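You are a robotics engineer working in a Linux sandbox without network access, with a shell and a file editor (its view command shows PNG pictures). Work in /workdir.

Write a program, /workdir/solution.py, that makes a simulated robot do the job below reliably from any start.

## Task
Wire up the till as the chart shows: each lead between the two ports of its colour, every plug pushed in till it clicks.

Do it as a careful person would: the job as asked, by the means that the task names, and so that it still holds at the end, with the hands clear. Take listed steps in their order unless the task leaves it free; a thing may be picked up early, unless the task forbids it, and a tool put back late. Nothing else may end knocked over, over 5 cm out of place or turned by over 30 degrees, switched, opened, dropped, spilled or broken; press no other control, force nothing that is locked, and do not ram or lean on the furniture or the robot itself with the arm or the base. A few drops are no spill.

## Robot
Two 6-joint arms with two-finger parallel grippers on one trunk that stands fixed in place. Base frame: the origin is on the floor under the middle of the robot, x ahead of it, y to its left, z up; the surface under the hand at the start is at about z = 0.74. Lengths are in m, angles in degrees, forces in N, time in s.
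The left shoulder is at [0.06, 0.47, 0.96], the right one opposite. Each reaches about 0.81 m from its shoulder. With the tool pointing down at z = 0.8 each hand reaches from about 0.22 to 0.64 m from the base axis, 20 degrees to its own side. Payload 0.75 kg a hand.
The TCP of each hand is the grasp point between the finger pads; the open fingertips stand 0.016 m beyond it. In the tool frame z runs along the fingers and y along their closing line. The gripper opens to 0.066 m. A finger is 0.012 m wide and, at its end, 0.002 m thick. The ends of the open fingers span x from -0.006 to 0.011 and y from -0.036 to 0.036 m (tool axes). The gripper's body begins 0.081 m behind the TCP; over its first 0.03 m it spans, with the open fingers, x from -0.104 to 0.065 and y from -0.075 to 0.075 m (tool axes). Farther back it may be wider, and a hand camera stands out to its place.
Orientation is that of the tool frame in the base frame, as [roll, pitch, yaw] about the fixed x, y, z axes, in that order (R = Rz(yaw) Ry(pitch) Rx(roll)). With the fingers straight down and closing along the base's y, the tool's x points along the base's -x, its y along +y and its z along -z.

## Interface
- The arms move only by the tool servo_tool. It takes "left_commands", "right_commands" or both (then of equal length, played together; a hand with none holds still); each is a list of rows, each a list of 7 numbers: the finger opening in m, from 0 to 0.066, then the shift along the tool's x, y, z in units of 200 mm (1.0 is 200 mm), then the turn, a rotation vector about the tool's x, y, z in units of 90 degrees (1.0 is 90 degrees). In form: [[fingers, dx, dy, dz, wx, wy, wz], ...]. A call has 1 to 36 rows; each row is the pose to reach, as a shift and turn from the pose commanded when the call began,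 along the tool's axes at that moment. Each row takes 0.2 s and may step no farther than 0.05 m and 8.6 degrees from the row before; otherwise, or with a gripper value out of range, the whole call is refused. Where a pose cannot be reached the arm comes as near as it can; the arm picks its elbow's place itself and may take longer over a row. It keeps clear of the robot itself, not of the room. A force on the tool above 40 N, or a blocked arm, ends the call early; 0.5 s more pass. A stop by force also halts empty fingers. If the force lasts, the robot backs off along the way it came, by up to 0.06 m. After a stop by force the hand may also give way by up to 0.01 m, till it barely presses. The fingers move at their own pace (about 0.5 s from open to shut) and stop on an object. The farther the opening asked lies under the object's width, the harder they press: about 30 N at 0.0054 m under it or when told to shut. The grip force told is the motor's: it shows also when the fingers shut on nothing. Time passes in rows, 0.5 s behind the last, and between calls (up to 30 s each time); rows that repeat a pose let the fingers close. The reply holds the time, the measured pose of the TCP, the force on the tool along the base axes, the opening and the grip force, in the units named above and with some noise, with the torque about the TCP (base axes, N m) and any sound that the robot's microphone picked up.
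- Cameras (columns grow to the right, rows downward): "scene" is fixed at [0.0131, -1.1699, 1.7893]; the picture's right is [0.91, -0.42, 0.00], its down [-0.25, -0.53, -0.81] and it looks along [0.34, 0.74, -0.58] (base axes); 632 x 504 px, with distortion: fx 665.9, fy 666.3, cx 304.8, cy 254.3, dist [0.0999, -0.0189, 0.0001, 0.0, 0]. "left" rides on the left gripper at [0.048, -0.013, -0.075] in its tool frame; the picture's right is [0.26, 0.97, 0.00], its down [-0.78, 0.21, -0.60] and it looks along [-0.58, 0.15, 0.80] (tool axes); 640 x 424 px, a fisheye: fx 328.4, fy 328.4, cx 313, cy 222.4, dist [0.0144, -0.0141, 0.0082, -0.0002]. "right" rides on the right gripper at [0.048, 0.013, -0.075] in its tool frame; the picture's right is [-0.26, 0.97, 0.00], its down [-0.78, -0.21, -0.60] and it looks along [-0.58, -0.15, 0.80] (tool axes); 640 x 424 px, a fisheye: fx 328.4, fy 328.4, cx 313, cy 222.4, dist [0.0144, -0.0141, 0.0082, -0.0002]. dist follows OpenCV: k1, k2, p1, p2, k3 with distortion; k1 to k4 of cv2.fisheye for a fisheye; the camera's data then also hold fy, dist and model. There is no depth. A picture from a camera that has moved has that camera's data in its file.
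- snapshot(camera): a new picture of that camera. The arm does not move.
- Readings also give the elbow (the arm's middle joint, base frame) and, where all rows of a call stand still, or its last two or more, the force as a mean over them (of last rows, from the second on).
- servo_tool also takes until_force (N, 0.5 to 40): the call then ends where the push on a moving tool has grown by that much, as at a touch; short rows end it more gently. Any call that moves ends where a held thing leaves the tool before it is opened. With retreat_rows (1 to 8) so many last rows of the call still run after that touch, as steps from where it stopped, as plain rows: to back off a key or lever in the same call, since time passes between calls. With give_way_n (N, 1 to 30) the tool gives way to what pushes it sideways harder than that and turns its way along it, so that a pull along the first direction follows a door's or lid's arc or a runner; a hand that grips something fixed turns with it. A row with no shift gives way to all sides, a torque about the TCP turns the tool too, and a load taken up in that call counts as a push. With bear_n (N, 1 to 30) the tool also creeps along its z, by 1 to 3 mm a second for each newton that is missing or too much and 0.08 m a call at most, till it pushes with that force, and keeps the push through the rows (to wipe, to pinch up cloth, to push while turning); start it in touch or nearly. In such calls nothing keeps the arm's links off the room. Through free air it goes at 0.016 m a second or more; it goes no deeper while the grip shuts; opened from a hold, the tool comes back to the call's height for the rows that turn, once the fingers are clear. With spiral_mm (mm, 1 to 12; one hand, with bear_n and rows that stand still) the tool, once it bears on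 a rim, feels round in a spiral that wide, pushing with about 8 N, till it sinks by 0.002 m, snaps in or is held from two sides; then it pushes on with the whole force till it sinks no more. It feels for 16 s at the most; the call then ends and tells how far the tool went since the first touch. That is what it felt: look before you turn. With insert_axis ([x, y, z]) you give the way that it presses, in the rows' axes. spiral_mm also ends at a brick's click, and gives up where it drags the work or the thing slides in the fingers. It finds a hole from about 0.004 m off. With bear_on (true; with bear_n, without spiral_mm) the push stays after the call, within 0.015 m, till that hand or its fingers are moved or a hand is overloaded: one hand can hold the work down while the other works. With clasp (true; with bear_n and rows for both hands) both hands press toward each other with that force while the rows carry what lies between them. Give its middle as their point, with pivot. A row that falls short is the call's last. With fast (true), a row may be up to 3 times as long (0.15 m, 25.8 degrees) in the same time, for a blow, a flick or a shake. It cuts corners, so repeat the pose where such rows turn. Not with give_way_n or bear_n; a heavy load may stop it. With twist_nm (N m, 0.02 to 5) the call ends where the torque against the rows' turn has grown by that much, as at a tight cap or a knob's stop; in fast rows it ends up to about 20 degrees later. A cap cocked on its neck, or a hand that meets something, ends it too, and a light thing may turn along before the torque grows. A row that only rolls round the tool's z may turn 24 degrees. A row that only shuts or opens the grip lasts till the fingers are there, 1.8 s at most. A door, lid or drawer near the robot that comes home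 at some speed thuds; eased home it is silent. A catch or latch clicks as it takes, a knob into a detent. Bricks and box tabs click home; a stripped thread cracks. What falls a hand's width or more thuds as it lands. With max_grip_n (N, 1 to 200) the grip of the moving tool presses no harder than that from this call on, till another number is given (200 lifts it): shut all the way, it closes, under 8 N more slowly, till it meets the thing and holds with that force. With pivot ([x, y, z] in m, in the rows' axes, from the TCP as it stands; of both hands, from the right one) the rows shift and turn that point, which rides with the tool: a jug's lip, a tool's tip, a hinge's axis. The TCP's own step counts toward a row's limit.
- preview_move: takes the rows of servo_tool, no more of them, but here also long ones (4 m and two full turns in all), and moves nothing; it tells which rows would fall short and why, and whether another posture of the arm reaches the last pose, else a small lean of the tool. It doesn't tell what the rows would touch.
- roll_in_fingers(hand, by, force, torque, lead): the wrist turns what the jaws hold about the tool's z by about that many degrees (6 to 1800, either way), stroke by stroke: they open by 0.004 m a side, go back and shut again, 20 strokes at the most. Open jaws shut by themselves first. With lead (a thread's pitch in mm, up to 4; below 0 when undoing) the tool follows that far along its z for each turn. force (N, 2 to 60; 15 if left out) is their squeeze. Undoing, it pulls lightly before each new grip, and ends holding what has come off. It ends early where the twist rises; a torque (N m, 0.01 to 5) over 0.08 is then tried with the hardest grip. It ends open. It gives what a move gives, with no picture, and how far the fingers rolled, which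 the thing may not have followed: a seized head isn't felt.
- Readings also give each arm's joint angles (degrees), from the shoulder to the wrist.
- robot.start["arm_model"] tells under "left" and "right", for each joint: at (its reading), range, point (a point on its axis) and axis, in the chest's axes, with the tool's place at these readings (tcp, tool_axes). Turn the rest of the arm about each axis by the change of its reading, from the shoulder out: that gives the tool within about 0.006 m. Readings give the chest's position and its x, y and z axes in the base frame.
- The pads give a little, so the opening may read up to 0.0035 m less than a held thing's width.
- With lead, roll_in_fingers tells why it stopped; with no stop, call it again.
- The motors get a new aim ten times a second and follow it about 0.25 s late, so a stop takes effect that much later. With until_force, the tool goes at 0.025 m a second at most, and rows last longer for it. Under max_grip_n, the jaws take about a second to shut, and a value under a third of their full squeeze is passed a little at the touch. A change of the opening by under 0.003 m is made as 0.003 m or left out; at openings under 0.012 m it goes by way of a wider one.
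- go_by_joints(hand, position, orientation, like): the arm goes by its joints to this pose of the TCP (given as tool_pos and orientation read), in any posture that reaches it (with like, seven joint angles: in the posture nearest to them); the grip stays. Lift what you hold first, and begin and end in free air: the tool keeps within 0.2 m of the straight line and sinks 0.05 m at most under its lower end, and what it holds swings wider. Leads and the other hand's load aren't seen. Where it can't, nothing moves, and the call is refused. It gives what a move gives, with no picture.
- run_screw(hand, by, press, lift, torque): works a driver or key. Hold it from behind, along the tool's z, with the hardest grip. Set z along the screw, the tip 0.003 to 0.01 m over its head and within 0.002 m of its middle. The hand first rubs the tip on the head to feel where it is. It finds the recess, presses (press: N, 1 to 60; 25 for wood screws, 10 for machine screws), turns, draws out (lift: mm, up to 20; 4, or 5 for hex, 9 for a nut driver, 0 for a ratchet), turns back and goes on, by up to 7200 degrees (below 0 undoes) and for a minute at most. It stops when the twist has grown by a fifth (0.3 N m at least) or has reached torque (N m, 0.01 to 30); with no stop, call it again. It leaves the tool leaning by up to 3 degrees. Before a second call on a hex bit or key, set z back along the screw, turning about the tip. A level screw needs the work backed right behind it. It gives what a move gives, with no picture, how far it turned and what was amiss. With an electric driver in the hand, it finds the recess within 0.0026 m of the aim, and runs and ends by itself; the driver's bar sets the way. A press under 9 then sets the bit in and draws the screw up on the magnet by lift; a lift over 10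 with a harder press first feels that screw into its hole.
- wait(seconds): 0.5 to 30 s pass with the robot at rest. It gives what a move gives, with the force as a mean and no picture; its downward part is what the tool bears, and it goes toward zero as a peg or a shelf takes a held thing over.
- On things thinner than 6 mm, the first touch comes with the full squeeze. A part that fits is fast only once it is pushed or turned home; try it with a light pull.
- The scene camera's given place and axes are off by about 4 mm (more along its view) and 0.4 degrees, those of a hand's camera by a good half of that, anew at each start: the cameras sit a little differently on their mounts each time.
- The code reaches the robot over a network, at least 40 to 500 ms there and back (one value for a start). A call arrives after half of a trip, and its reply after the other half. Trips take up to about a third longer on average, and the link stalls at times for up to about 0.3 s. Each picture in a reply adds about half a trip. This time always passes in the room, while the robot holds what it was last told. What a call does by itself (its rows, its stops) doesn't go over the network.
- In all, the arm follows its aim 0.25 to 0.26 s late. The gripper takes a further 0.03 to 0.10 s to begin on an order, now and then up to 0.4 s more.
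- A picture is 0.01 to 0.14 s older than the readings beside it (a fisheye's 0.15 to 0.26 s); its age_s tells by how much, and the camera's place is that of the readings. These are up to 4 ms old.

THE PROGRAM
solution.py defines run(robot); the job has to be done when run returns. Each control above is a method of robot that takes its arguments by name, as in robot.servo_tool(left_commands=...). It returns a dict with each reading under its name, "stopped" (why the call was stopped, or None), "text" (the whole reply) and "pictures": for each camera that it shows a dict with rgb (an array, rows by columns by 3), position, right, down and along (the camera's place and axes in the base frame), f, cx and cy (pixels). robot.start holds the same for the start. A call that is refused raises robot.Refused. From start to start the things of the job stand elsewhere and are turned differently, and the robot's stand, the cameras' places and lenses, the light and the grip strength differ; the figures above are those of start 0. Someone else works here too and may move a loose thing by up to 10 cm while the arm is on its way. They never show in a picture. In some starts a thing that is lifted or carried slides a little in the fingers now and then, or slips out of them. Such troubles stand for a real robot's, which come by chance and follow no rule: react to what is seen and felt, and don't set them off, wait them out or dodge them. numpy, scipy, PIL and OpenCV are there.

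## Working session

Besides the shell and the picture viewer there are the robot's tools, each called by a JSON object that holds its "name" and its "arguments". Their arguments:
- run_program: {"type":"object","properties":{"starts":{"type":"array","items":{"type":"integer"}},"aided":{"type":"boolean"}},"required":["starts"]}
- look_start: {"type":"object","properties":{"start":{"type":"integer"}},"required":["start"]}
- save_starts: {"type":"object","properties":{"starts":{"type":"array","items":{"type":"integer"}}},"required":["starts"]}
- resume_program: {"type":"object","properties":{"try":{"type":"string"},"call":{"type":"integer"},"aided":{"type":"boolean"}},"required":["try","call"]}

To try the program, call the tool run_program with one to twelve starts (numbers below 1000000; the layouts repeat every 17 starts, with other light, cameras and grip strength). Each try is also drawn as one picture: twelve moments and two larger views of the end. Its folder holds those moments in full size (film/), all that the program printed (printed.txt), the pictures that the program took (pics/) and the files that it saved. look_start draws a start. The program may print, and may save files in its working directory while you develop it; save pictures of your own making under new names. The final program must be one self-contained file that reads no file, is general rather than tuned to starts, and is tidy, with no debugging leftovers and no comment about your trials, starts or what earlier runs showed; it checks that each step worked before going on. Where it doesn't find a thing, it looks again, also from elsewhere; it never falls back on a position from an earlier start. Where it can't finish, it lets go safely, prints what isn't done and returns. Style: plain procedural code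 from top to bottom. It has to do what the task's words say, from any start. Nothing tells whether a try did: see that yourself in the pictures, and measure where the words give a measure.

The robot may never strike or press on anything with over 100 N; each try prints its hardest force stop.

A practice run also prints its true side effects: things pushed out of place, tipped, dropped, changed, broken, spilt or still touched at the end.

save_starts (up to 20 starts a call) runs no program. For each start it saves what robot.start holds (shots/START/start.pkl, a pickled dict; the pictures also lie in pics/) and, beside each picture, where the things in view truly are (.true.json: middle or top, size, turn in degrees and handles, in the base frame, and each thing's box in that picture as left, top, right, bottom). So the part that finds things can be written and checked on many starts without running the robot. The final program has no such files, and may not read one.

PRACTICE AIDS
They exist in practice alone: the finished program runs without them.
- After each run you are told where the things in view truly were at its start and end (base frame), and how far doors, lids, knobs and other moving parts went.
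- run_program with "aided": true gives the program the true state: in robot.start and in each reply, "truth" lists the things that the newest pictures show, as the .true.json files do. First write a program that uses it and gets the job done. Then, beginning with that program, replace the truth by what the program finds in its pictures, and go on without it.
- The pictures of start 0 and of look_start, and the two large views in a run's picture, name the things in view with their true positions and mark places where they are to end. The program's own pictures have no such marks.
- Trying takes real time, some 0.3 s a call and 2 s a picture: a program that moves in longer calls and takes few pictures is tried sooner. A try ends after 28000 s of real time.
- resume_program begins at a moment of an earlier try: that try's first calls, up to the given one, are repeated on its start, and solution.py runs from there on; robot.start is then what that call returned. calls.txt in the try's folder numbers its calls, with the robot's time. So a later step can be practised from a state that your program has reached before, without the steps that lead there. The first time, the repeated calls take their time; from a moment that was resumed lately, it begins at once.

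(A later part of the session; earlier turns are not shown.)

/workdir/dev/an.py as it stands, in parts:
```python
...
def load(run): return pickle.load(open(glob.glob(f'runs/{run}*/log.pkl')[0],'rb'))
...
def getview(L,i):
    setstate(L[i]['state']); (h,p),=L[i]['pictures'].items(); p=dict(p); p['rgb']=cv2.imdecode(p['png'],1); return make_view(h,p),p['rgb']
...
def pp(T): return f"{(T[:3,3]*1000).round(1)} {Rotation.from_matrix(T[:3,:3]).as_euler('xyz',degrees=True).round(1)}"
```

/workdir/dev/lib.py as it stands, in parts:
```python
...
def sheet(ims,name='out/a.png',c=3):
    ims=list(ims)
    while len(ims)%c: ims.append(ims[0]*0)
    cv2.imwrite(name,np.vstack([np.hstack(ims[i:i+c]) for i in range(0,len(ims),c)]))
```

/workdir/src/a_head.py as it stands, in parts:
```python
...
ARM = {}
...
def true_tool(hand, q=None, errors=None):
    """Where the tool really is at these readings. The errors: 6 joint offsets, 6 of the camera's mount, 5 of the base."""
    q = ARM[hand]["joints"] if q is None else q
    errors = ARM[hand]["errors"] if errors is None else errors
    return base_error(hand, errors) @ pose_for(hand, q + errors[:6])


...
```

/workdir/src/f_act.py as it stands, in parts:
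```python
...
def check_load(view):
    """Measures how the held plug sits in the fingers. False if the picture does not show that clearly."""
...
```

```bash
cd /workdir && cat dev/an.py dev/t23.py dev/t27.py dev/zoom.py dev/lib.py; ls runs/013_start0/pics | head -50; ls out | tail -20
```

```text
exec(open('dev/lib.py').read())
def jac(hand,q):
    T=pose_for(hand,q); J=np.zeros((6,6))
    for j in range(6):
        U=pose_for(hand,q+np.eye(6)[j]*1e-5)
        J[:3,j]=(U[:3,3]-T[:3,3])/1e-5; J[3:,j]=Rotation.from_matrix(U[:3,:3]@T[:3,:3].T).as_rotvec()/1e-5
    return J
def table(L):
    ARM.update(L[1]['state']['ARM']); R=[]
    cmd={h:read_pose(L[0],h) for h in HANDS}; last={h:joints_for(h,cmd[h]) for h in HANDS}
    for i,d in enumerate(L):
        if d['call']!='servo_tool': continue
        for h in HANDS:
            if h+'_commands' not in d['kw']: continue
            row=np.array(d['kw'][h+'_commands'][-1]); T=read_pose(d,h); q=joints_for(h,T)
            mine=d['state']['ARM'][h]['aim']@twist_frame(np.r_[row[1:4]*0.2,row[4:]*np.pi/2])
            cmd[h]=T if 'measured one' in d['text'] else cmd[h]@twist_frame(np.r_[row[1:4]*0.2,row[4:]*np.pi/2])
            W=np.r_[d.get(h+'_mean force',d[h+'_ft_force']),d[h+'_ft_torque']]
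            R.append(dict(i=i,h=h,q=q,mv=q-last[h],dq=joints_for(h,mine)-q,dq2=joints_for(h,cmd[h])-q,tau=-jac(h,q).T@W,W=W,n=len(d['kw'][h+'_commands']),T=T)); last[h]=q
    return R
def jw(hand,q):
    f=lambda q: backed(pose_for(hand,q),ARM[hand]['tool'])[:3,3]
    return np.array([(f(q+np.eye(6)[j]*1e-5)-f(q))/1e-5 for j in range(3)]).T
def load(run): return pickle.load(open(glob.glob(f'runs/{run}*/log.pkl')[0],'rb'))
def setstate(S):
    ARM.update(S['ARM']); FACES.clear(); FACES.update(S['FACES']); LOOSE.update(S['LOOSE']); MISSES[:]=S['MISSES']; PORTS[:]=S['PORTS']
def getview(L,i):
    setstate(L[i]['state']); (h,p),=L[i]['pictures'].items(); p=dict(p); p['rgb']=cv2.imdecode(p['png'],1); return make_view(h,p),p['rgb']
def overlay(v,rgb,c,plugs=(),ports=(),box=(60,300,150,470),k=2,edges=True):
    im=cv2.resize(np.ascontiguousarray(np.uint8(np.clip(255*(rgb[box[0]:box[1],box[2]:box[3],::-1]/255.)**0.7,0,255))),None,fx=k,fy=k,interpolation=cv2.INTER_CUBIC)
    def px(P): return np.int32(((to_pixels(v['lens'],P)-[box[2],box[0]]+0.5)*k-0.5)*8)
    C=inverse(v['camera'])
    if edges:
        for p in px(v['edges'][c][0]): cv2.circle(im,tuple(int(x) for x in p),4,(255,255,255),-1,cv2.LINE_AA,3)
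    for T in plugs:
        for part in plug_points(c): cv2.polylines(im,[cv2.convexHull(px(apply(C@T,part)))],True,(255,0,255),1,cv2.LINE_AA,3)
    for T in ports:
        for a,b in (PLATE[:2],HOLE[c][:2]):
            cv2.polylines(im,[px(apply(C@T,np.array([[0,a*s,b*t] for s,t in((1,1),(1,-1),(-1,-1),(-1,1))])))],True,(0,255,255),1,cv2.LINE_AA,3)
    return im
def pp(T): return f"{(T[:3,3]*1000).round(1)} {Rotation.from_matrix(T[:3,:3]).as_euler('xyz',degrees=True).round(1)}"
exec(open('dev/an.py').read())
L=load(sys.argv[1]); ims=[]
for i in map(int,sys.argv[2:]):
    v,rgb=getview(L,i); setstate(L[i+1]['state']); h=v['hand']; ld=ARM[h]['load']; c=ld['colour']; Q=true_tool(h,v['joints'])@ld['pose']
    port=min([p for p in PORTS if p['colour']==c],key=lambda p:gap(port_pose(p),Q))
    ims.append(overlay(v,rgb,c,[Q],[port_pose(port)],box=(90,290,210,420),k=2,edges=False))
    print(i,pp(Q),pp(port_pose(port)),[(t['name'],t['centre'],t.get('yaw'),t.get('tilt')) for t in L[i].get('truth',[]) if (c+' plug' in t['name'] and t['centre'][2]>0.77) or ' lead' not in t['name'] and 'plug' not in t['name']])
sheet(ims,c=3)
exec(open('dev/an.py').read())
for run in sys.argv[1:]:
    L=load(run)
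    for i,d in enumerate(L[:-1]):
        if d.get('heard'): print('   ',run,i,d['heard'])
        if d['call']!='snapshot': continue
        (h,p),=d['pictures'].items(); setstate(L[i+1]['state']); ld=ARM[h]['load']
        if not ld: continue
        Q=true_tool(h)@ld['pose']; c=ld['colour']
        T=[t for t in d['truth'] if t['name']==c+' plug']
        if not T: continue
        t=min(T,key=lambda t:np.linalg.norm(t['centre']-Q[:3,3]))
        e=Rotation.from_matrix(Q[:3,:3]).as_euler('xyz',degrees=True)
        port=min([p for p in PORTS if p['colour']==c],key=lambda p:gap(port_pose(p),Q))
        dv=[u for u in d['truth'] if port['device'] in u['name']]
        print(run,i,h,c,(Q[:3,3]*1000).round(1),e.round(1),'| truth',t['centre'],t['yaw']+90,t['tilt'],{k:v for k,v in t.items() if k not in('name','centre','yaw','tilt','size','box')},'|',port['device'],(port_pose(port)[:3,3]*1000).round(1),round(heading(port_pose(port))/RAD,1),[(u['centre'],u['yaw']+90) for u in dv])
import sys,cv2,numpy as np
# zoom.py k  file:x0,y0,w,h ...
k=int(sys.argv[1]); ims=[]
for a in sys.argv[2:]:
    f,b=a.split(':'); x,y,w,h=map(int,b.split(','))
    im=cv2.imread(f)[y:y+h,x:x+w]; im=np.uint8(255*(im/255.)**0.7)
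    ims.append(cv2.resize(im,None,fx=k,fy=k,interpolation=cv2.INTER_CUBIC))
c=2 if len(ims)<=4 else 3
while len(ims)%c: ims.append(ims[0]*0)
cv2.imwrite('out/a.png',np.vstack([np.hstack(ims[i:i+c]) for i in range(0,len(ims),c)]))
import pickle, time, json, glob, sys
for _f in sorted(glob.glob('/workdir/src/[a-h]_*.py')): exec(compile(open(_f).read(),_f,'exec'))
np.set_printoptions(precision=4,suppress=True,linewidth=200)
def draw(view,rgb,plugs=(),ports=()):
    im=np.ascontiguousarray(rgb[:,:,::-1])
    for p in plugs:
        loc=inverse(view['camera'])@p['pose']
        for part in plug_points(p['colour']):
            cv2.polylines(im,[cv2.convexHull(np.int32(to_pixels(view['lens'],apply(loc,part))*8))],True,(255,255,0) if p.get('on_side') else (255,0,255),1,cv2.LINE_AA,3)
    for T in ports:
        P=np.array([[0,a*PLATE[0],b*PLATE[1]] for a,b in((1,1),(1,-1),(-1,-1),(-1,1))])
        cv2.polylines(im,[np.int32(to_pixels(view['lens'],apply(inverse(view['camera'])@T,P))*8)],True,(255,255,255),1,cv2.LINE_AA,3)
    return im
def sheet(ims,name='out/a.png',c=3):
    ims=list(ims)
    while len(ims)%c: ims.append(ims[0]*0)
    cv2.imwrite(name,np.vstack([np.hstack(ims[i:i+c]) for i in range(0,len(ims),c)]))
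000_left.json
000_left.png
000_right.json
000_right.png
000_scene.json
000_scene.png
004_right.json
004_right.png
006_right.json
006_right.png
009_right.json
009_right.png
012_right.json
012_right.png
015_right.json
015_right.png
017_right.json
017_right.png
022_left.json
022_left.png
024_left.json
024_left.png
027_left.json
027_left.png
030_left.json
030_left.png
033_left.json
033_left.png
035_left.json
035_left.png
040_right.json
040_right.png
042_right.json
042_right.png
049_right.json
049_right.png
053_right.json
053_right.png
055_right.json
055_right.png
079_right.json
079_right.png
082_right.json
082_right.png
105_right.json
105_right.png
107_right.json
107_right.png
130_right.json
130_right.png
1.txt
2.txt
3.txt
4.txt
a.png
dims.pkl
items.pkl
l12.pkl
m_left0.png
m_left1.png
m_right0.png
m_right1.png
m_scene0.png
m_scene1.png
sheet.png
```

```bash
cd /workdir && cat > dev/t31.py <<'E'
exec(open('dev/an.py').read())
ims=[]
for a in sys.argv[1:]:
    run,i=a.split(':'); L=load(run); i=int(i)
    v,rgb=getview(L,i)
    b=(70,290,200,430)
    ims.append(cv2.resize(np.ascontiguousarray(np.uint8(np.clip(255*(rgb[b[0]:b[1],b[2]:b[3],::-1]/255.)**0.7,0,255))),None,fx=3,fy=3,interpolation=cv2.INTER_CUBIC))
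sheet(ims,c=2)
E
python dev/t31.py 013:41 013:147 013:247 013:249; python dev/t27.py 012 013 | cut -c1-260
```

```text
012 35 left yellow [409.8  99.7 797.6] [   0.5   -0.  -106.3] | truth [0.406, 0.101, 0.797] 254.0 90 {'foot_top_z': [0.791, 0.804]} | printer [495.1 199.6 785.3] 0.6 [([0.582, 0.152, 0.807], 0.0)]
012 38 left yellow [434.4 198.3 787.3] [-0.8 -0.4 -0.1] | truth [0.433, 0.2, 0.786] 0.0 89 {'foot_top_z': [0.779, 0.794]} | printer [493.4 199.5 786.6] 0.1 [([0.582, 0.152, 0.807], 0.0)]
012 40 left yellow [449.1 200.2 788.4] [ 0.3 -0.1 -0.4] | truth [0.448, 0.202, 0.787] 0.0 89 {'foot_top_z': [0.78, 0.795]} | printer [495.9 199.9 785.3] -0.2 [([0.582, 0.152, 0.807], 0.0)]
    012 59 snap
012 73 left yellow [453.1  84.1 800.4] [  21.4   -1.4 -106.9] | truth [0.449, 0.086, 0.801] 253.0 90 {'foot_top_z': [0.791, 0.81]} | printer [495.9 199.9 785.3] -0.2 [([0.582, 0.152, 0.807], 0.0)]
012 76 left yellow [436.7 297.9 787.7] [-0.3 -1.2 -2.2] | truth [0.435, 0.299, 0.788] -2.0 88 {'foot_top_z': [0.78, 0.795]} | cash drawer [496.9 297.4 786.5] -1.6 [([0.638, 0.382, 0.785], -1.0)]
012 78 left yellow [449.9 297.2 788. ] [-0.5  0.3 -1.6] | truth [0.448, 0.299, 0.787] -2.0 87 {'foot_top_z': [0.779, 0.795]} | cash drawer [497.  297.4 786.8] -1.4 [([0.638, 0.382, 0.785], -1.0)]
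012 179 right green [318.3   8.1 792.9] [  0.8   1.3 116.7] | truth [0.316, 0.011, 0.793] 117.0 89 {'foot_top_z': [0.786, 0.8]} | till [ 521.4 -156.1  785.3] 0.2 [([0.619, -0.083, 0.868], 0.0)]
012 183 right green [ 459.2 -253.   786.3] [ -0.6  -0.7 -25.7] | truth [0.456, -0.25, 0.786] -25.0 90 {'foot_top_z': [0.779, 0.792]} | scale [ 507.8 -278.9  785.5] -25.8 [([0.572, -0.367, 0.788], -25.0)]
012 185 right green [ 470.2 -260.2  785.9] [ -0.4   1.  -25.9] | truth [0.468, -0.257, 0.785] -26.0 89 {'foot_top_z': [0.778, 0.792]} | scale [ 505.8 -277.5  786.5] -24.7 [([0.572, -0.367, 0.788], -25.0)]
012 202 right green [ 455.3 -254.   788. ] [  0.2  -0.5 -24.7] | truth [0.453, -0.251, 0.787] -24.0 90 {'foot_top_z': [0.781, 0.794]} | scale [ 508.3 -279.4  785.2] -24.9 [([0.572, -0.367, 0.788], -25.0)]
012 204 right green [ 471.1 -260.6  786. ] [  0.3   1.1 -24.7] | truth [0.469, -0.257, 0.785] -24.0 89 {'foot_top_z': [0.778, 0.792]} | scale [ 507.5 -278.5  785.8] -24.2 [([0.572, -0.367, 0.788], -25.0)]
012 219 right green [ 456.3 -255.4  788. ] [  0.4  -0.8 -24.6] | truth [0.454, -0.252, 0.787] -24.0 90 {'foot_top_z': [0.781, 0.794]} | scale [ 508.2 -279.1  785.4] -24.9 [([0.572, -0.367, 0.788], -25.0)]
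012 221 right green [ 470.9 -260.7  786.9] [  0.1   0.8 -24.9] | truth [0.468, -0.258, 0.786] -25.0 89 {'foot_top_z': [0.779, 0.793]} | scale [ 505.9 -277.6  786.5] -24.7 [([0.572, -0.367, 0.788], -25.0)]
012 234 right green [ 455.2 -253.4  786.9] [  0.3   3.6 -25.2] | truth [0.453, -0.25, 0.786] -25.0 86 {'foot_top_z': [0.778, 0.794]} | scale [ 508.7 -279.5  784.8] -24.5 [([0.572, -0.367, 0.788], -25.0)]
012 236 right green [ 472.5 -260.9  785.2] [  0.5   0.6 -24.4] | truth [0.47, -0.258, 0.784] -24.0 90 {'foot_top_z': [0.777, 0.791]} | scale [ 508.3 -279.5  785.3] -23.6 [([0.572, -0.367, 0.788], -25.0)]
012 286 right green [ 372.  -271.7  799. ] [ -0.1  -0.7 -82.4] | truth [0.37, -0.267, 0.799] -82.0 90 {'foot_top_z': [0.793, 0.806]} | scale [ 521.4 -285.2  785.3] -23.6 [([0.585, -0.378, 0.788], -27.0)]
012 289 right green [ 463.8 -157.1  787.5] [-0.1  0.5 -0.3] | truth [0.461, -0.154, 0.786] 0.0 89 {'foot_top_z': [0.779, 0.793]} | till [ 518.7 -156.3  787.5] 0.7 [([0.619, -0.083, 0.868], 0.0)]
012 291 right green [ 477.2 -157.2  787.7] [-0.4  0.4  0.4] | truth [0.475, -0.155, 0.786] 0.0 89 {'foot_top_z': [0.779, 0.793]} | till [ 518.8 -156.3  787.5] 1.1 [([0.619, -0.083, 0.868], 0.0)]
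012 306 right green [ 462.3 -159.   788.1] [0.  2.4 0.9] | truth [0.46, -0.156, 0.787] 1.0 86 {'foot_top_z': [0.779, 0.795]} | till [ 518.7 -156.4  787.7] 0.9 [([0.619, -0.083, 0.868], 0.0)]
012 308 right green [ 477.7 -157.7  788.4] [ 0.2 -0.   0.8] | truth [0.475, -0.155, 0.787] 1.0 89 {'foot_top_z': [0.78, 0.794]} | till [ 518.5 -156.2  787.7] 1.8 [([0.619, -0.083, 0.868], 0.0)]
012 325 right green [ 462.  -159.3  791.3] [-0.4 -2.5  1.7] | truth [0.459, -0.157, 0.79] 2.0 92 {'foot_top_z': [0.783, 0.798]} | till [ 520.4 -156.4  786.6] 1.2 [([0.619, -0.083, 0.868], 0.0)]
012 327 right green [ 478.7 -157.9  789.7] [ 0.2 -0.2  0.9] | truth [0.476, -0.155, 0.789] 1.0 90 {'foot_top_z': [0.782, 0.795]} | till [ 518.8 -156.4  787.6] 1.3 [([0.619, -0.083, 0.868], 0.0)]
012 343 right green [ 463.4 -158.3  789.7] [0.1 2.3 1.4] | truth [0.461, -0.156, 0.789] 1.0 87 {'foot_top_z': [0.781, 0.797]} | till [ 518.6 -156.3  787.7] 0.8 [([0.619, -0.083, 0.868], 0.0)]
012 345 right green [ 478.6 -156.4  789.1] [-0.1 -1.   0.9] | truth [0.476, -0.154, 0.788] 1.0 89 {'foot_top_z': [0.781, 0.795]} | till [ 518.8 -156.3  787.5] 1.2 [([0.619, -0.083, 0.868], 0.0)]
012 377 right green [431.5 -41.  795.6] [-0.4 -3.  45.9] | truth [0.429, -0.038, 0.795] 46.0 93 {'foot_top_z': [0.788, 0.803]} | till [ 518.8 -156.3  787.5] 1.2 [([0.619, -0.083, 0.868], 0.0)]
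012 380 right green [ 470.5 -260.4  787.3] [  0.4   0.5 -22.4] | truth [0.468, -0.257, 0.786] -22.0 89 {'foot_top_z': [0.779, 0.794]} | scale [ 525.1 -287.3  785.3] -26.6 [([0.585, -0.378, 0.788], -27.0)]
012 382 right green [ 489.8 -266.6  788.1] [  0.    0.3 -26.7] | truth [0.487, -0.263, 0.787] -27.0 89 {'foot_top_z': [0.78, 0.794]} | scale [ 524.1 -286.7  785.9] -27.0 [([0.585, -0.378, 0.788], -27.0)]
012 426 right green [ 494.2 -272.4  789.3] [  0.4  -0.5 -26.9] | truth [0.492, -0.269, 0.789] -27.0 90 {'foot_top_z': [0.782, 0.795]} | scale [ 533.  -304.3  783.6] -27.1 [([0.593, -0.392, 0.788], -26.0)]
012 428 right green [ 496.1 -285.8  783.8] [  0.2   0.1 -27.2] | truth [0.493, -0.283, 0.783] -27.0 89 {'foot_top_z': [0.776, 0.789]} | scale [ 528.6 -301.9  786.2] -25.4 [([0.593, -0.392, 0.788], -26.0)]
012 446 right green [ 478.8 -277.2  791.6] [  0.5  -0.2 -25.6] | truth [0.476, -0.274, 0.791] -26.0 89 {'foot_top_z': [0.784, 0.798]} | scale [ 531.1 -303.5  785. ] -25.6 [([0.593, -0.392, 0.788], -26.0)]
012 448 right green [ 494.8 -284.5  789.6] [  0.4   0.6 -26. ] | truth [0.492, -0.281, 0.789] -26.0 89 {'foot_top_z': [0.782, 0.796]} | scale [ 530.6 -303.2  785.2] -25.3 [([0.593, -0.392, 0.788], -26.0)]
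    012 472 snap
012 488 right green [294.2 -20.6 796.2] [  0.1   0.7 114.5] | truth [0.292, -0.018, 0.796] 114.0 90 {'foot_top_z': [0.79, 0.803]} | till [ 518.8 -156.3  787.5] 1.2 [([0.619, -0.083, 0.868], 0.0)]
012 491 right green [ 463.2 -156.   789.5] [-0.4 -0.9  1.2] | truth [0.46, -0.153, 0.789] 1.0 90 {'foot_top_z': [0.782, 0.795]} | till [ 518.7 -156.2  787.3] 0.7 [([0.619, -0.083, 0.868], 0.0)]
012 493 right green [ 477.9 -154.4  788.3] [-0.   0.7  0.3] | truth [0.475, -0.152, 0.788] 1.0 89 {'foot_top_z': [0.78, 0.795]} | till [ 519.5 -156.3  787.3] 1.2 [([0.619, -0.083, 0.868], 0.0)]
012 510 right green [ 464.2 -157.6  791.3] [ 0.4 -0.5  1.4] | truth [0.462, -0.155, 0.79] 2.0 90 {'foot_top_z': [0.784, 0.797]} | till [ 519.3 -156.3  787.1] 0.8 [([0.619, -0.083, 0.868], 0.0)]
012 512 right green [ 479.6 -157.2  790. ] [ 0.2 -0.3  0.7] | truth [0.477, -0.154, 0.789] 1.0 89 {'foot_top_z': [0.782, 0.796]} | till [ 519.5 -156.3  787.5] 1.2 [([0.619, -0.083, 0.868], 0.0)]
    012 537 snap
012 552 left red [390.1 193.4 798.6] [ -0.3  -1.4 -95.3] | truth [0.387, 0.197, 0.799] 264.0 90 {'foot_top_z': [0.793, 0.806]} | printer [495.7 149.9 785.3] -0.2 [([0.582, 0.152, 0.807], 0.0)]
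012 556 left red [440.  151.8 783.5] [ 0.9 -3.4 -0.9] | truth [0.434, 0.153, 0.785] -1.0 88 {'foot_top_z': [0.777, 0.792]} | printer [493.6 149.8 786.4] -0.6 [([0.582, 0.152, 0.807], 0.0)]
012 558 left red [448.6 150.3 787.1] [-0.7  3.9 -0.3] | truth [0.445, 0.152, 0.787] -1.0 84 {'foot_top_z': [0.778, 0.796]} | printer [493.8 149.3 786.6] -0.3 [([0.582, 0.152, 0.807], 0.0)]
012 589 left red [450.3 150.1 787.9] [ 0.4 -1.7  0. ] | truth [0.446, 0.151, 0.788] -1.0 90 {'foot_top_z': [0.782, 0.795]} | printer [499.5 154.9 786.1] -0.4 [([0.587, 0.155, 0.807], -1.0)]
012 591 left red [458.  156.  785.4] [0.7 1.2 0.1] | truth [0.453, 0.157, 0.786] -1.0 88 {'foot_top_z': [0.779, 0.794]} | printer [497.9 154.6 786.7] -2.3 [([0.587, 0.155, 0.807], -1.0)]
012 624 left red [455.2 157.6 791. ] [-0.3  4.1 -1.6] | truth [0.451, 0.159, 0.792] -3.0 87 {'foot_top_z': [0.784, 0.8]} | printer [503.9 157.4 787.2] -3.7 [([0.594, 0.156, 0.807], -3.0)]
012 626 left red [461.3 160.8 790.5] [ 0.9 -9.6 -4.4] | truth [0.457, 0.162, 0.79] -5.0 91 {'foot_top_z': [0.783, 0.797]} | printer [505.1 157.7 786.4] -4.4 [([0.594, 0.156, 0.807], -3.0)]
012 639 left red [447.5 162.9 787.9] [-1.1  6.5 -4.5] | truth [0.444, 0.164, 0.788] -5.0 81 {'foot_top_z': [0.778, 0.798]} | printer [505.4 157.6 786.6] -3.4 [([0.594, 0.156, 0.807], -3.0)]
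012 641 left red [463.3 161.2 786.4] [ 0.1 -2.4 -3.4] | truth [0.459, 0.162, 0.786] -4.0 91 {'foot_top_z': [0.779, 0.793]} | printer [505.  157.6 786.8] -4.6 [([0.594, 0.156, 0.807], -3.0)]
012 780 left red [411.5 118.7 796.1] [  0.1  -0.7 -42.2] | truth [0.408, 0.121, 0.797] -42.0 89 {'foot_top_z': [0.79, 0.803]} | printer [518.2 156.6 786.8] -4.6 [([0.586, 0.158, 0.807], -5.0)]
012 783 left red [460.9 163.5 785.6] [ 0.8  2.6 -3.9] | truth [0.457, 0.165, 0.786] -5.0 88 {'foot_top_z': [0.778, 0.793]} | printer [518.2 156.6 786.8] -4.6 [([0.586, 0.158, 0.807], -5.0)]
012 801 left red [433.  199.6 800.4] [ 0.1 -2.4 -7.9] | truth [0.429, 0.201, 0.801] -8.0 90 {'foot_top_z': [0.794, 0.808]} | printer [518.2 156.6 786.8] -4.6 [([0.586, 0.158, 0.807], -5.0)]
012 804 left red [461.4 163.3 786.8] [ 0.8  0.  -4.6] | truth [0.456, 0.164, 0.788] -5.0 88 {'foot_top_z': [0.78, 0.795]} | printer [518.2 156.6 786.8] -4.6 [([0.586, 0.158, 0.807], -5.0)]
012 820 left red [433.9 135.7 798.9] [ 0.5 -3.3 -9.6] | truth [0.429, 0.137, 0.8] -10.0 90 {'foot_top_z': [0.793, 0.806]} | printer [518.2 156.6 786.8] -4.6 [([0.586, 0.158, 0.807], -5.0)]
012 823 left red [460.8 161.5 790.5] [ 0.5 -5.6 -5.2] | truth [0.456, 0.163, 0.79] -5.0 87 {'foot_top_z': [0.782, 0.798]} | printer [518.2 156.6 786.8] -4.6 [([0.586, 0.158, 0.807], -5.0)]
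012 839 left red [430.8 198.6 800.8] [-0.1 -2.1 -0.8] | truth [0.426, 0.2, 0.801] -2.0 90 {'foot_top_z': [0.795, 0.808]} | printer [518.2 156.6 786.8] -4.6 [([0.586, 0.158, 0.807], -5.0)]
012 842 left red [462.2 161.7 788.5] [ 0.4 -5.4 -5.6] | truth [0.457, 0.163, 0.789] -6.0 88 {'foot_top_z': [0.781, 0.796]} | printer [518.2 156.6 786.8] -4.6 [([0.586, 0.158, 0.807], -5.0)]
012 901 right blue [ 305.3 -102.6  798.6] [-0.7  0.9 87.4] | truth [0.303, -0.1, 0.799] 88.0 90 {'foot_top_z': [0.792, 0.805]} | till [518.7 -16.3 787.5] 1.2 [([0.619, -0.083, 0.868], 0.0)]
012 904 right blue [462.8 -18.7 787.3] [-0.4 -0.7  1.2] | truth [0.46, -0.016, 0.787] 2.0 90 {'foot_top_z': [0.78, 0.794]} | till [521.4 -16.7 785.8] 2.0 [([0.619, -0.083, 0.868], 0.0)]
012 906 right blue [480.  -18.5 784.2] [ 0.2 -0.3  2.1] | truth [0.477, -0.016, 0.783] 2.0 89 {'foot_top_z': [0.776, 0.79]} | till [519.1 -16.5 786.8] 2.3 [([0.619, -0.083, 0.868], 0.0)]
012 916 right blue [463.9 -17.3 791.7] [ 0.6 -0.4  2.4] | truth [0.461, -0.015, 0.791] 3.0 89 {'foot_top_z': [0.784, 0.798]} | till [517.8 -16.3 787.1] 2.1 [([0.619, -0.083, 0.868], 0.0)]
012 918 right blue [477.7 -16.5 790.4] [ 0.2 -0.4  2.1] | truth [0.474, -0.014, 0.79] 2.0 88 {'foot_top_z': [0.782, 0.797]} | till [517.1 -16.1 787.8] 2.9 [([0.619, -0.083, 0.868], 0.0)]
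012 953 right blue [375.9  18.2 800.7] [-0.4 -0.3 69.9] | truth [0.372, 0.02, 0.801] 71.0 90 {'foot_top_z': [0.794, 0.807]} | till [517.1 -16.1 787.8] 2.9 [([0.619, -0.083, 0.868], 0.0)]
012 956 right blue [462.6 -16.9 795.3] [ 0.8 -5.4  4. ] | truth [0.459, -0.014, 0.795] 4.0 90 {'foot_top_z': [0.788, 0.801]} | till [516.  -15.9 787.7] 2.9 [([0.619, -0.083, 0.868], 0.0)]
012 958 right blue [475.9 -15.8 794.1] [ 0.6 -1.2  3.1] | truth [0.472, -0.013, 0.793] 3.0 84 {'foot_top_z': [0.784, 0.802]} | till [517.8 -16.2 787.6] 1.3 [([0.619, -0.083, 0.868], 0.0)]
012 992 right blue [423.5   7.5 802.7] [-0.5 -5.2 46. ] | truth [0.42, 0.009, 0.803] 47.0 94 {'foot_top_z': [0.795, 0.811]} | till [517.8 -16.2 787.6] 1.3 [([0.619, -0.083, 0.868], 0.0)]
012 995 right blue [463.  -17.1 792. ] [ 0.5 -0.   1.2] | truth [0.459, -0.014, 0.792] 2.0 89 {'foot_top_z': [0.785, 0.799]} | till [518.  -16.  787.3] 1.1 [([0.619, -0.083, 0.868], 0.0)]
012 997 right blue [478.  -15.2 791.1] [ 0.6 -2.6  1.2] | truth [0.474, -0.012, 0.791] 2.0 89 {'foot_top_z': [0.784, 0.798]} | till [516.3 -15.8 788.3] 2.5 [([0.619, -0.083, 0.868], 0.0)]
012 1033 right blue [421.3 -25.9 802.1] [-0.1 -1.4 30.6] | truth [0.418, -0.024, 0.802] 31.0 90 {'foot_top_z': [0.795, 0.808]} | till [516.3 -15.8 788.3] 2.5 [([0.619, -0.083, 0.868], 0.0)]
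012 1036 right blue [460.9 -16.  793.9] [0.4 0.6 2.5] | truth [0.458, -0.013, 0.793] 3.0 89 {'foot_top_z': [0.786, 0.801]} | till [517.6 -16.2 787.4] 2.6 [([0.619, -0.083, 0.868], 0.0)]
012 1038 right blue [477.6 -16.4 791.1] [ 0.1 -0.7  2.4] | truth [0.475, -0.014, 0.79] 3.0 89 {'foot_top_z': [0.784, 0.797]} | till [517.5 -16.1 787.4] 2.5 [([0.619, -0.083, 0.868], 0.0)]
012 1051 right blue [463.  -17.9 795.1] [0.8 0.  2.9] | truth [0.46, -0.015, 0.795] 3.0 89 {'foot_top_z': [0.787, 0.802]} | till [517.1 -16.  787.5] 2.9 [([0.619, -0.083, 0.868], 0.0)]
012 1053 right blue [476.9 -17.9 794.2] [ 0.  -0.4  2.6] | truth [0.474, -0.015, 0.793] 3.0 89 {'foot_top_z': [0.786, 0.8]} | till [518.6 -16.  786.8] 2.6 [([0.619, -0.083, 0.868], 0.0)]
    012 1075 snap
012 1110 left red [431.7 138.2 798.4] [ 0.  -1.3 -3.8] | truth [0.428, 0.14, 0.798] -4.0 89 {'foot_top_z': [0.792, 0.805]} | printer [518.2 156.6 786.8] -4.6 [([0.586, 0.158, 0.807], -5.0)]
012 1113 left red [460.6 163.1 784.7] [ 0.1  0.9 -4.4] | truth [0.456, 0.164, 0.785] -5.0 88 {'foot_top_z': [0.778, 0.793]} | printer [518.2 156.6 786.8] -4.6 [([0.586, 0.158, 0.807], -5.0)]
012 1131 left red [411.1 200.8 797.9] [ 0.3 -2.7 -0.2] | truth [0.406, 0.202, 0.799] -1.0 90 {'foot_top_z': [0.792, 0.806]} | printer [518.2 156.6 786.8] -4.6 [([0.586, 0.158, 0.807], -5.0)]
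012 1134 left red [460.  162.5 787.2] [-0.2  3.6 -4.3] | truth [0.456, 0.164, 0.788] -5.0 87 {'foot_top_z': [0.78, 0.796]} | printer [518.2 156.6 786.8] -4.6 [([0.586, 0.158, 0.807], -5.0)]
012 1151 right blue [240.7 -69.6 798.6] [ -0.3  -0.5 128.5] | truth [0.239, -0.068, 0.799] 129.0 90 {'foot_top_z': [0.792, 0.806]} | till [520.7 -15.9 786.8] 2.6 [([0.619, -0.083, 0.868], 0.0)]
012 1215 left blue [297.6  50.2 795.2] [-0.2 -2.1 62.3] | truth [0.295, 0.052, 0.795] 62.0 91 {'foot_top_z': [0.788, 0.802]} | printer [514.3 106.7 786.8] -4.6 [([0.586, 0.158, 0.807], -5.0)]
012 1218 left blue [459.3 111.5 786.9] [ 0.8 -3.7 -3.9] | truth [0.455, 0.113, 0.787] -4.0 91 {'foot_top_z': [0.78, 0.794]} | printer [514.3 106.7 786.8] -4.6 [([0.586, 0.158, 0.807], -5.0)]
012 1278 left red [412.3  99.  796.8] [  0.2  -1.2 -18.1] | truth [0.408, 0.101, 0.797] -18.0 89 {'foot_top_z': [0.791, 0.804]} | printer [518.2 156.6 786.8] -4.6 [([0.586, 0.158, 0.807], -5.0)]
012 1281 left red [460.3 162.1 785.8] [ 0.5  3.4 -3.8] | truth [0.456, 0.163, 0.786] -5.0 87 {'foot_top_z': [0.779, 0.794]} | printer [518.2 156.6 786.8] -4.6 [([0.586, 0.158, 0.807], -5.0)]
012 1299 left blue [332.  254.  801.1] [-0.4  0.8 49.8] | truth [0.329, 0.255, 0.801] 50.0 88 {'foot_top_z': [0.794, 0.809]} | printer [514.3 106.7 786.8] -4.6 [([0.586, 0.158, 0.807], -5.0)]
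012 1302 left blue [458.7 111.1 786.2] [ 1.2 -9.8 -4.9] | truth [0.454, 0.112, 0.785] -4.0 89 {'foot_top_z': [0.778, 0.793]} | printer [514.3 106.7 786.8] -4.6 [([0.586, 0.158, 0.807], -5.0)]
012 1366 left red [368.2 221.9 799.3] [-0.2 -2.1 19.2] | truth [0.364, 0.223, 0.8] 19.0 90 {'foot_top_z': [0.793, 0.806]} | printer [518.2 156.6 786.8] -4.6 [([0.586, 0.158, 0.807], -5.0)]
012 1369 left red [462.4 163.3 785.3] [ 1.3 -1.1 -4.9] | truth [0.457, 0.164, 0.787] -5.0 88 {'foot_top_z': [0.779, 0.794]} | printer [518.2 156.6 786.8] -4.6 [([0.586, 0.158, 0.807], -5.0)]
012 1387 left blue [411.3 156.8 800.8] [-0.4 -1.2  7.7] | truth [0.407, 0.158, 0.8] 8.0 90 {'foot_top_z': [0.794, 0.807]} | printer [514.3 106.7 786.8] -4.6 [([0.586, 0.158, 0.807], -5.0)]
012 1390 left blue [458.9 111.4 787.5] [ 0.2 -7.8 -5.1] | truth [0.454, 0.113, 0.787] -5.0 88 {'foot_top_z': [0.78, 0.794]} | printer [514.3 106.7 786.8] -4.6 [([0.586, 0.158, 0.807], -5.0)]
012 1452 left blue [416.8 161.9 797.8] [-0.1 -1.6 14.1] | truth [0.413, 0.163, 0.798] 14.0 89 {'foot_top_z': [0.791, 0.805]} | printer [514.3 106.7 786.8] -4.6 [([0.586, 0.158, 0.807], -5.0)]
012 1455 left blue [459.1 111.9 787.5] [  1.3 -11.8  -5.7] | truth [0.454, 0.113, 0.786] -5.0 88 {'foot_top_z': [0.779, 0.794]} | printer [514.3 106.7 786.8] -4.6 [([0.586, 0.158, 0.807], -5.0)]
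012 1473 left blue [419.4 165.  798.6] [ 0.5 -1.9 19.1] | truth [0.415, 0.166, 0.799] 19.0 90 {'foot_top_z': [0.792, 0.805]} | printer [514.3 106.7 786.8] -4.6 [([0.586, 0.158, 0.807], -5.0)]
012 1476 left blue [459.1 112.7 787.9] [ 0.5 -8.7 -5.3] | truth [0.454, 0.114, 0.788] -5.0 88 {'foot_top_z': [0.78, 0.795]} | printer [514.3 106.7 786.8] -4.6 [([0.586, 0.158, 0.807], -5.0)]
012 1492 left blue [421.3 163.6 799.3] [ 0.4 -1.8 18.7] | truth [0.417, 0.165, 0.8] 18.0 90 {'foot_top_z': [0.793, 0.806]} | printer [514.3 106.7 786.8] -4.6 [([0.586, 0.158, 0.807], -5.0)]
012 1495 left blue [458.7 110.4 788.4] [ 0.3 -6.9 -5.1] | truth [0.453, 0.112, 0.788] -5.0 88 {'foot_top_z': [0.781, 0.796]} | printer [514.3 106.7 786.8] -4.6 [([0.586, 0.158, 0.807], -5.0)]
012 1511 left blue [422.5 164.3 799.5] [ 0.3 -2.6 20.8] | truth [0.418, 0.165, 0.8] 20.0 90 {'foot_top_z': [0.793, 0.807]} | printer [514.3 106.7 786.8] -4.6 [([0.586, 0.158, 0.807], -5.0)]
012 1514 left blue [459.5 111.7 788. ] [ 0.  -5.2 -5.1] | truth [0.454, 0.113, 0.788] -5.0 88 {'foot_top_z': [0.781, 0.796]} | printer [514.3 106.7 786.8] -4.6 [([0.586, 0.158, 0.807], -5.0)]
013 36 right green [323.   10.2 802.2] [ -0.2   0.5 116.1] | truth [0.32, 0.013, 0.802] 116.0 90 {'foot_top_z': [0.796, 0.809]} | till [ 521.6 -156.8  785.3] 0.0 [([0.619, -0.083, 0.868], 0.0)]
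013 39 right green [ 459.7 -155.7  788.5] [-0.4 -3.8  0.3] | truth [0.457, -0.153, 0.788] 1.0 93 {'foot_top_z': [0.78, 0.796]} | till [ 520.  -156.7  786.8] 0.5 [([0.619, -0.083, 0.868], 0.0)]
013 41 right green [ 471.7 -156.6  788.6] [ 0.1 -0.4  0.9] | truth [0.469, -0.153, 0.788] 1.0 89 {'foot_top_z': [0.781, 0.795]} | till [ 519.4 -156.8  787.3] 0.4 [([0.619, -0.083, 0.868], 0.0)]
013 61 right green [ 456.  -156.3  793.7] [0.3 0.5 0.3] | truth [0.453, -0.153, 0.793] 1.0 89 {'foot_top_z': [0.786, 0.8]} | till [ 519.6 -156.7  787.2] 0.7 [([0.619, -0.083, 0.868], 0.0)]
013 63 right green [ 471.7 -156.2  789.4] [0.1 0.  0.8] | truth [0.469, -0.153, 0.789] 1.0 89 {'foot_top_z': [0.782, 0.796]} | till [ 520.4 -156.9  787.2] 0.4 [([0.619, -0.083, 0.868], 0.0)]
013 83 right green [ 457.  -156.3  794.7] [0.1 0.3 0.7] | truth [0.454, -0.153, 0.794] 1.0 89 {'foot_top_z': [0.787, 0.801]} | till [ 519.8 -156.7  787.2] 0.5 [([0.619, -0.083, 0.868], 0.0)]
013 85 right green [ 471.7 -157.2  790.7] [-0.5  1.  -0.1] | truth [0.469, -0.154, 0.79] 0.0 89 {'foot_top_z': [0.783, 0.797]} | till [ 519.1 -156.7  787.7] 1.0 [([0.619, -0.083, 0.868], 0.0)]
013 105 right green [ 457.4 -156.4  793.4] [0.9 2.  1.4] | truth [0.454, -0.153, 0.793] 1.0 87 {'foot_top_z': [0.785, 0.801]} | till [ 519.7 -156.9  787.2] 0.5 [([0.619, -0.083, 0.868], 0.0)]
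013 107 right green [ 471.1 -157.6  787.9] [-0.2  0.8  0.2] | truth [0.468, -0.155, 0.787] 0.0 89 {'foot_top_z': [0.78, 0.794]} | till [ 520.5 -156.8  787.1] 0.8 [([0.619, -0.083, 0.868], 0.0)]
013 142 right green [432.6 -39.5 800. ] [-0.2  0.6 34. ] | truth [0.43, -0.037, 0.8] 34.0 90 {'foot_top_z': [0.793, 0.806]} | till [ 520.5 -156.8  787.1] 0.8 [([0.619, -0.083, 0.868], 0.0)]
013 145 right green [ 451.8 -251.9  791.2] [  1.1  -0.9 -25.3] | truth [0.449, -0.248, 0.791] -25.0 90 {'foot_top_z': [0.784, 0.798]} | scale [ 509.3 -280.1  784.5] -25.0 [([0.572, -0.367, 0.788], -25.0)]
013 147 right green [ 466.6 -259.9  785.6] [  0.1   0.4 -25.3] | truth [0.464, -0.256, 0.785] -25.0 90 {'foot_top_z': [0.778, 0.791]} | scale [ 510.3 -280.9  784.4] -24.6 [([0.572, -0.367, 0.788], -25.0)]
013 168 right green [ 453.2 -254.   791.9] [  0.6  -5.4 -24.6] | truth [0.451, -0.25, 0.791] -24.0 95 {'foot_top_z': [0.782, 0.8]} | scale [ 514.5 -283.5  782.3] -23.7 [([0.572, -0.367, 0.788], -25.0)]
013 170 right green [ 470.7 -263.3  783.9] [  0.2  -0.7 -23.9] | truth [0.468, -0.26, 0.783] -23.0 90 {'foot_top_z': [0.776, 0.79]} | scale [ 508.7 -280.1  784.9] -24.5 [([0.572, -0.367, 0.788], -25.0)]
013 187 right green [ 449.9 -255.6  792.1] [ -0.1  -4.5 -24.8] | truth [0.447, -0.252, 0.792] -24.0 94 {'foot_top_z': [0.783, 0.8]} | scale [ 508.4 -279.4  785.3] -25.0 [([0.572, -0.367, 0.788], -25.0)]
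013 189 right green [ 465.8 -259.2  788.6] [ -0.6  -0.5 -24. ] | truth [0.463, -0.256, 0.788] -24.0 90 {'foot_top_z': [0.781, 0.794]} | scale [ 508.7 -280.   784.9] -25.2 [([0.572, -0.367, 0.788], -25.0)]
013 207 right green [ 452.3 -252.4  790.5] [  0.7  -0.5 -25. ] | truth [0.45, -0.249, 0.79] -25.0 90 {'foot_top_z': [0.783, 0.797]} | scale [ 508.4 -279.3  785.1] -25.5 [([0.572, -0.367, 0.788], -25.0)]
013 209 right green [ 464.7 -259.1  785.5] [  0.2  -0.2 -25.7] | truth [0.462, -0.255, 0.785] -25.0 89 {'foot_top_z': [0.778, 0.792]} | scale [ 507.6 -279.2  785.6] -25.3 [([0.572, -0.367, 0.788], -25.0)]
013 243 left red [391.1 192.4 801.1] [  0.1  -1.6 -95.8] | truth [0.387, 0.196, 0.801] 264.0 90 {'foot_top_z': [0.795, 0.808]} | printer [496.4 149.1 785.3] 0.6 [([0.582, 0.152, 0.807], 0.0)]
013 247 left red [432.4 148.  789.2] [ 0.6 -1.8  0.6] | truth [0.427, 0.149, 0.79] 0.0 89 {'foot_top_z': [0.783, 0.797]} | printer [494.3 149.5 786.1] -0.3 [([0.582, 0.152, 0.807], 0.0)]
013 249 left red [444.6 150.7 787.6] [ 0.3 -0.3 -0.3] | truth [0.439, 0.151, 0.788] -1.0 87 {'foot_top_z': [0.78, 0.796]} | printer [494.2 149.4 786.6] -0.6 [([0.582, 0.152, 0.807], 0.0)]
```

View /workdir/out/a.png

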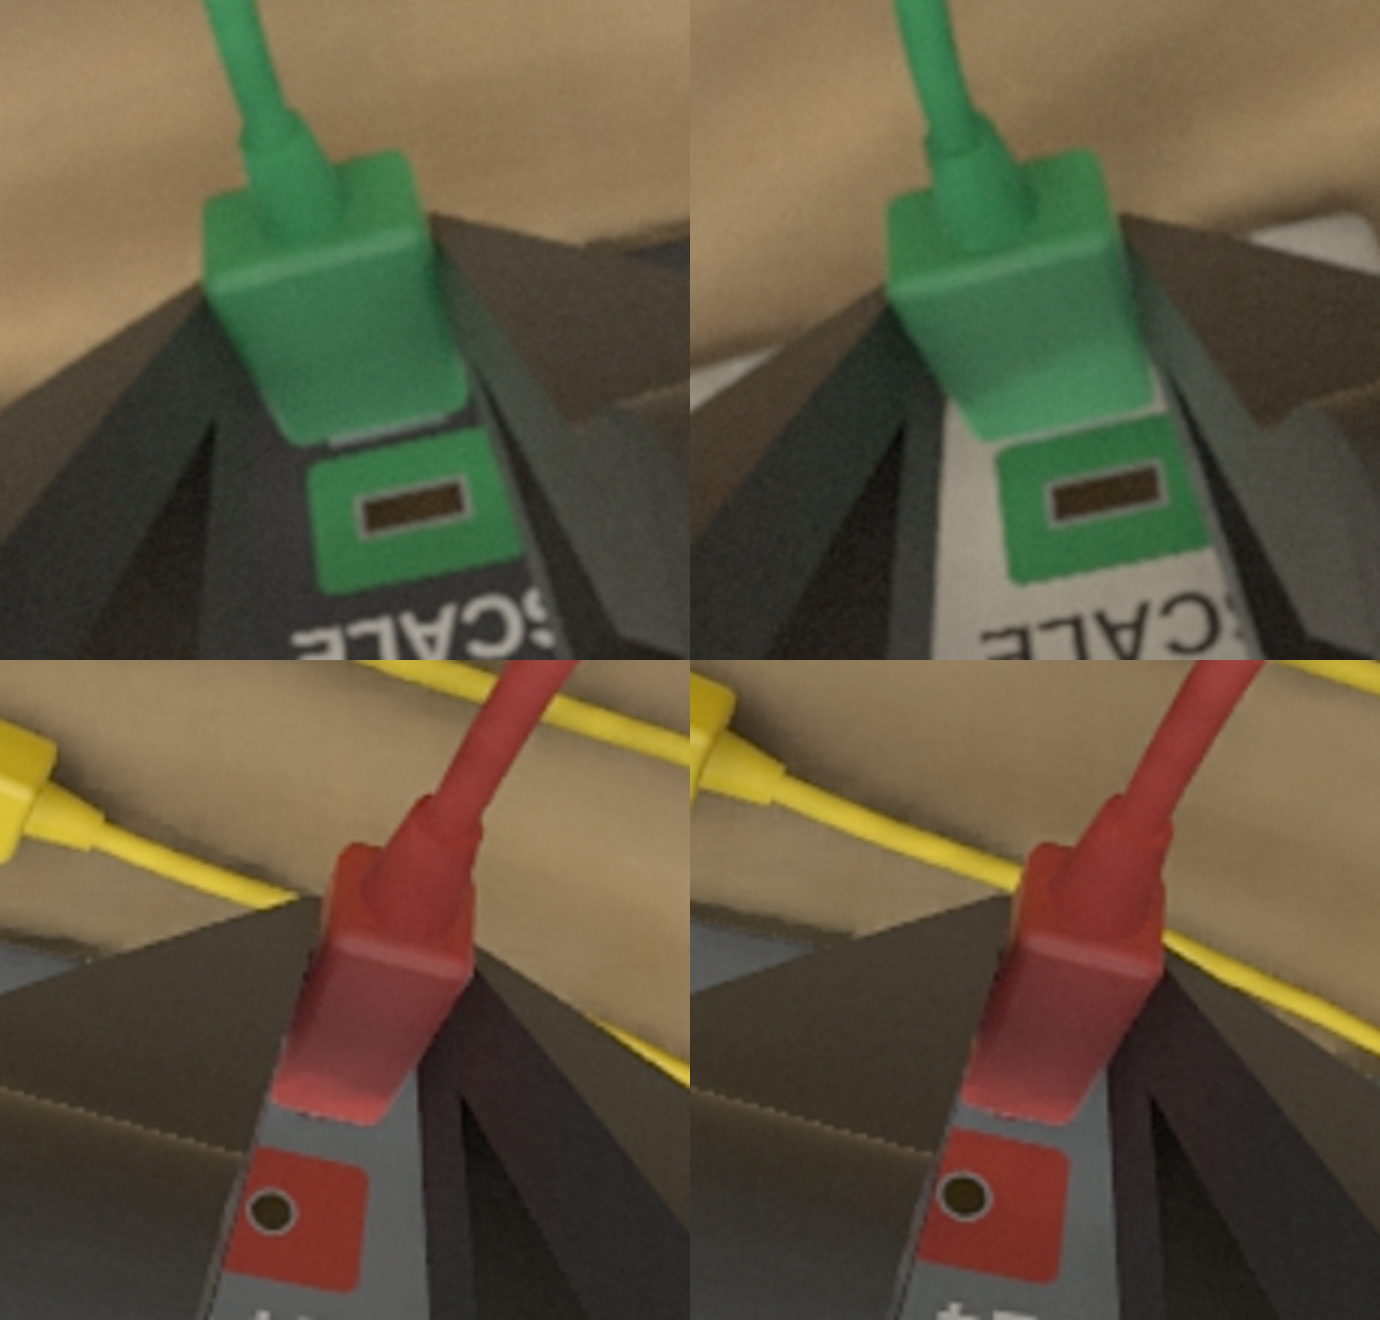

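```bash
cd /workdir && python dev/t31.py 013:147 018:11 018:32 018:52 && python - <<'E'
exec(open('/workdir/dev/an.py').read())
for run,idx in (('013',[145,147]),('018',range(100))):
  L=load(run)
  for i in idx:
    if i>=len(L) or L[i]['call']!='snapshot': continue
    v,rgb=getview(L,i); h=v['hand']; old=ARM[h]['load']['pose'].copy(); ok=check_load(v); P=ARM[h]['load']['pose']; Q=true_tool(h,v['joints'])@P
    t=min([t for t in L[i]['truth'] if t['name']=='green plug'],key=lambda t:np.linalg.norm(t['centre']-Q[:3,3]))
    print(run,i,ok,(P[:3,3]*1e3).round(1),round(np.degrees(np.arctan2(P[2,0],-P[0,0])),1),pp(Q),t['centre'],t['tilt'],((Q[:3,3]-t['centre'])*1e3).round(1))
E
```

```text
013 145 True [ 1.8  0.3 12.6] 24.8 [ 452.5 -252.   791.2] [  1.2  -0.9 -25.3] [0.449, -0.248, 0.791] 90 [ 3.5 -4.   0.2]
013 147 True [ 2.1  0.4 12.2] 25.4 [ 466.8 -260.1  785.7] [  0.1   0.4 -25.2] [0.464, -0.256, 0.785] 90 [ 2.8 -4.1  0.7]
018 11 True [ 0.1  0.4 13.4] 21.0 [ 486.4 -269.2  785. ] [  0.2  -3.8 -24.4] [0.484, -0.265, 0.784] 93 [ 2.4 -4.2  1. ]
018 14 True [ 0.1  0.4 13.4] 21.0 [ 487.2 -269.2  784.7] [ -0.1  -3.9 -24.8] [0.484, -0.265, 0.784] 93 [ 3.2 -4.2  0.7]
018 17 True [ 0.1  0.4 13.3] 20.7 [ 488.2 -269.9  784.8] [  0.   -4.4 -25.1] [0.485, -0.266, 0.784] 93 [ 3.2 -3.9  0.8]
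018 20 True [ 0.1  0.3 13.4] 20.5 [ 488.5 -270.   784.6] [  0.1  -4.6 -25.1] [0.485, -0.266, 0.784] 93 [ 3.5 -4.   0.6]
018 23 True [ 0.1  0.4 13.4] 20.3 [ 488.6 -270.1  784.5] [ -0.2  -4.6 -24.7] [0.486, -0.266, 0.784] 93 [ 2.6 -4.1  0.5]
018 26 True [ 0.2  0.4 13.2] 20.5 [ 489.4 -270.5  784.5] [  0.1  -4.5 -24.9] [0.486, -0.267, 0.784] 94 [ 3.4 -3.5  0.5]
018 29 True [ 0.2  0.4 13.2] 20.3 [ 489.8 -270.4  784.4] [  0.1  -4.6 -24.8] [0.487, -0.266, 0.783] 94 [ 2.8 -4.4  1.4]
018 32 True [ 0.2  0.5 13.1] 20.3 [ 490.8 -270.2  784.7] [ -0.1  -4.6 -24.6] [0.488, -0.266, 0.783] 94 [ 2.8 -4.2  1.7]
018 35 True [ 0.3  0.4 13.3] 20.7 [ 493.2 -269.9  784.8] [ -0.   -4.6 -23.8] [0.49, -0.266, 0.784] 93 [ 3.2 -3.9  0.8]
018 38 True [ 0.4  0.4 13.3] 21.0 [ 495.4 -270.1  785. ] [ -0.2  -4.3 -23.8] [0.492, -0.266, 0.784] 93 [ 3.4 -4.1  1. ]
018 41 True [ 0.7  0.4 13.3] 23.3 [ 498.1 -270.8  785.2] [  0.2  -2.  -23.9] [0.495, -0.267, 0.784] 92 [ 3.1 -3.8  1.2]
018 44 True [ 0.8  0.4 13.4] 23.8 [ 498.8 -271.   785.1] [  0.1  -1.5 -24.1] [0.496, -0.267, 0.784] 92 [ 2.8 -4.   1.1]
018 47 True [ 0.9  0.4 13.4] 25.1 [ 500.  -271.3  785.3] [ -0.1   0.  -24.5] [0.497, -0.267, 0.785] 91 [ 3.  -4.3  0.3]
018 50 True [ 1.1  0.4 13.4] 25.8 [ 506.6 -280.7  786.2] [  0.4   0.2 -25. ] [0.504, -0.277, 0.785] 90 [ 2.6 -3.7  1.2]
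018 52 True [ 1.  -0.4 12.7] 25.1 [ 506.7 -280.9  786. ] [  0.4  -0.5 -25.3] [0.504, -0.277, 0.785] 90 [ 2.7 -3.9  1. ]
```

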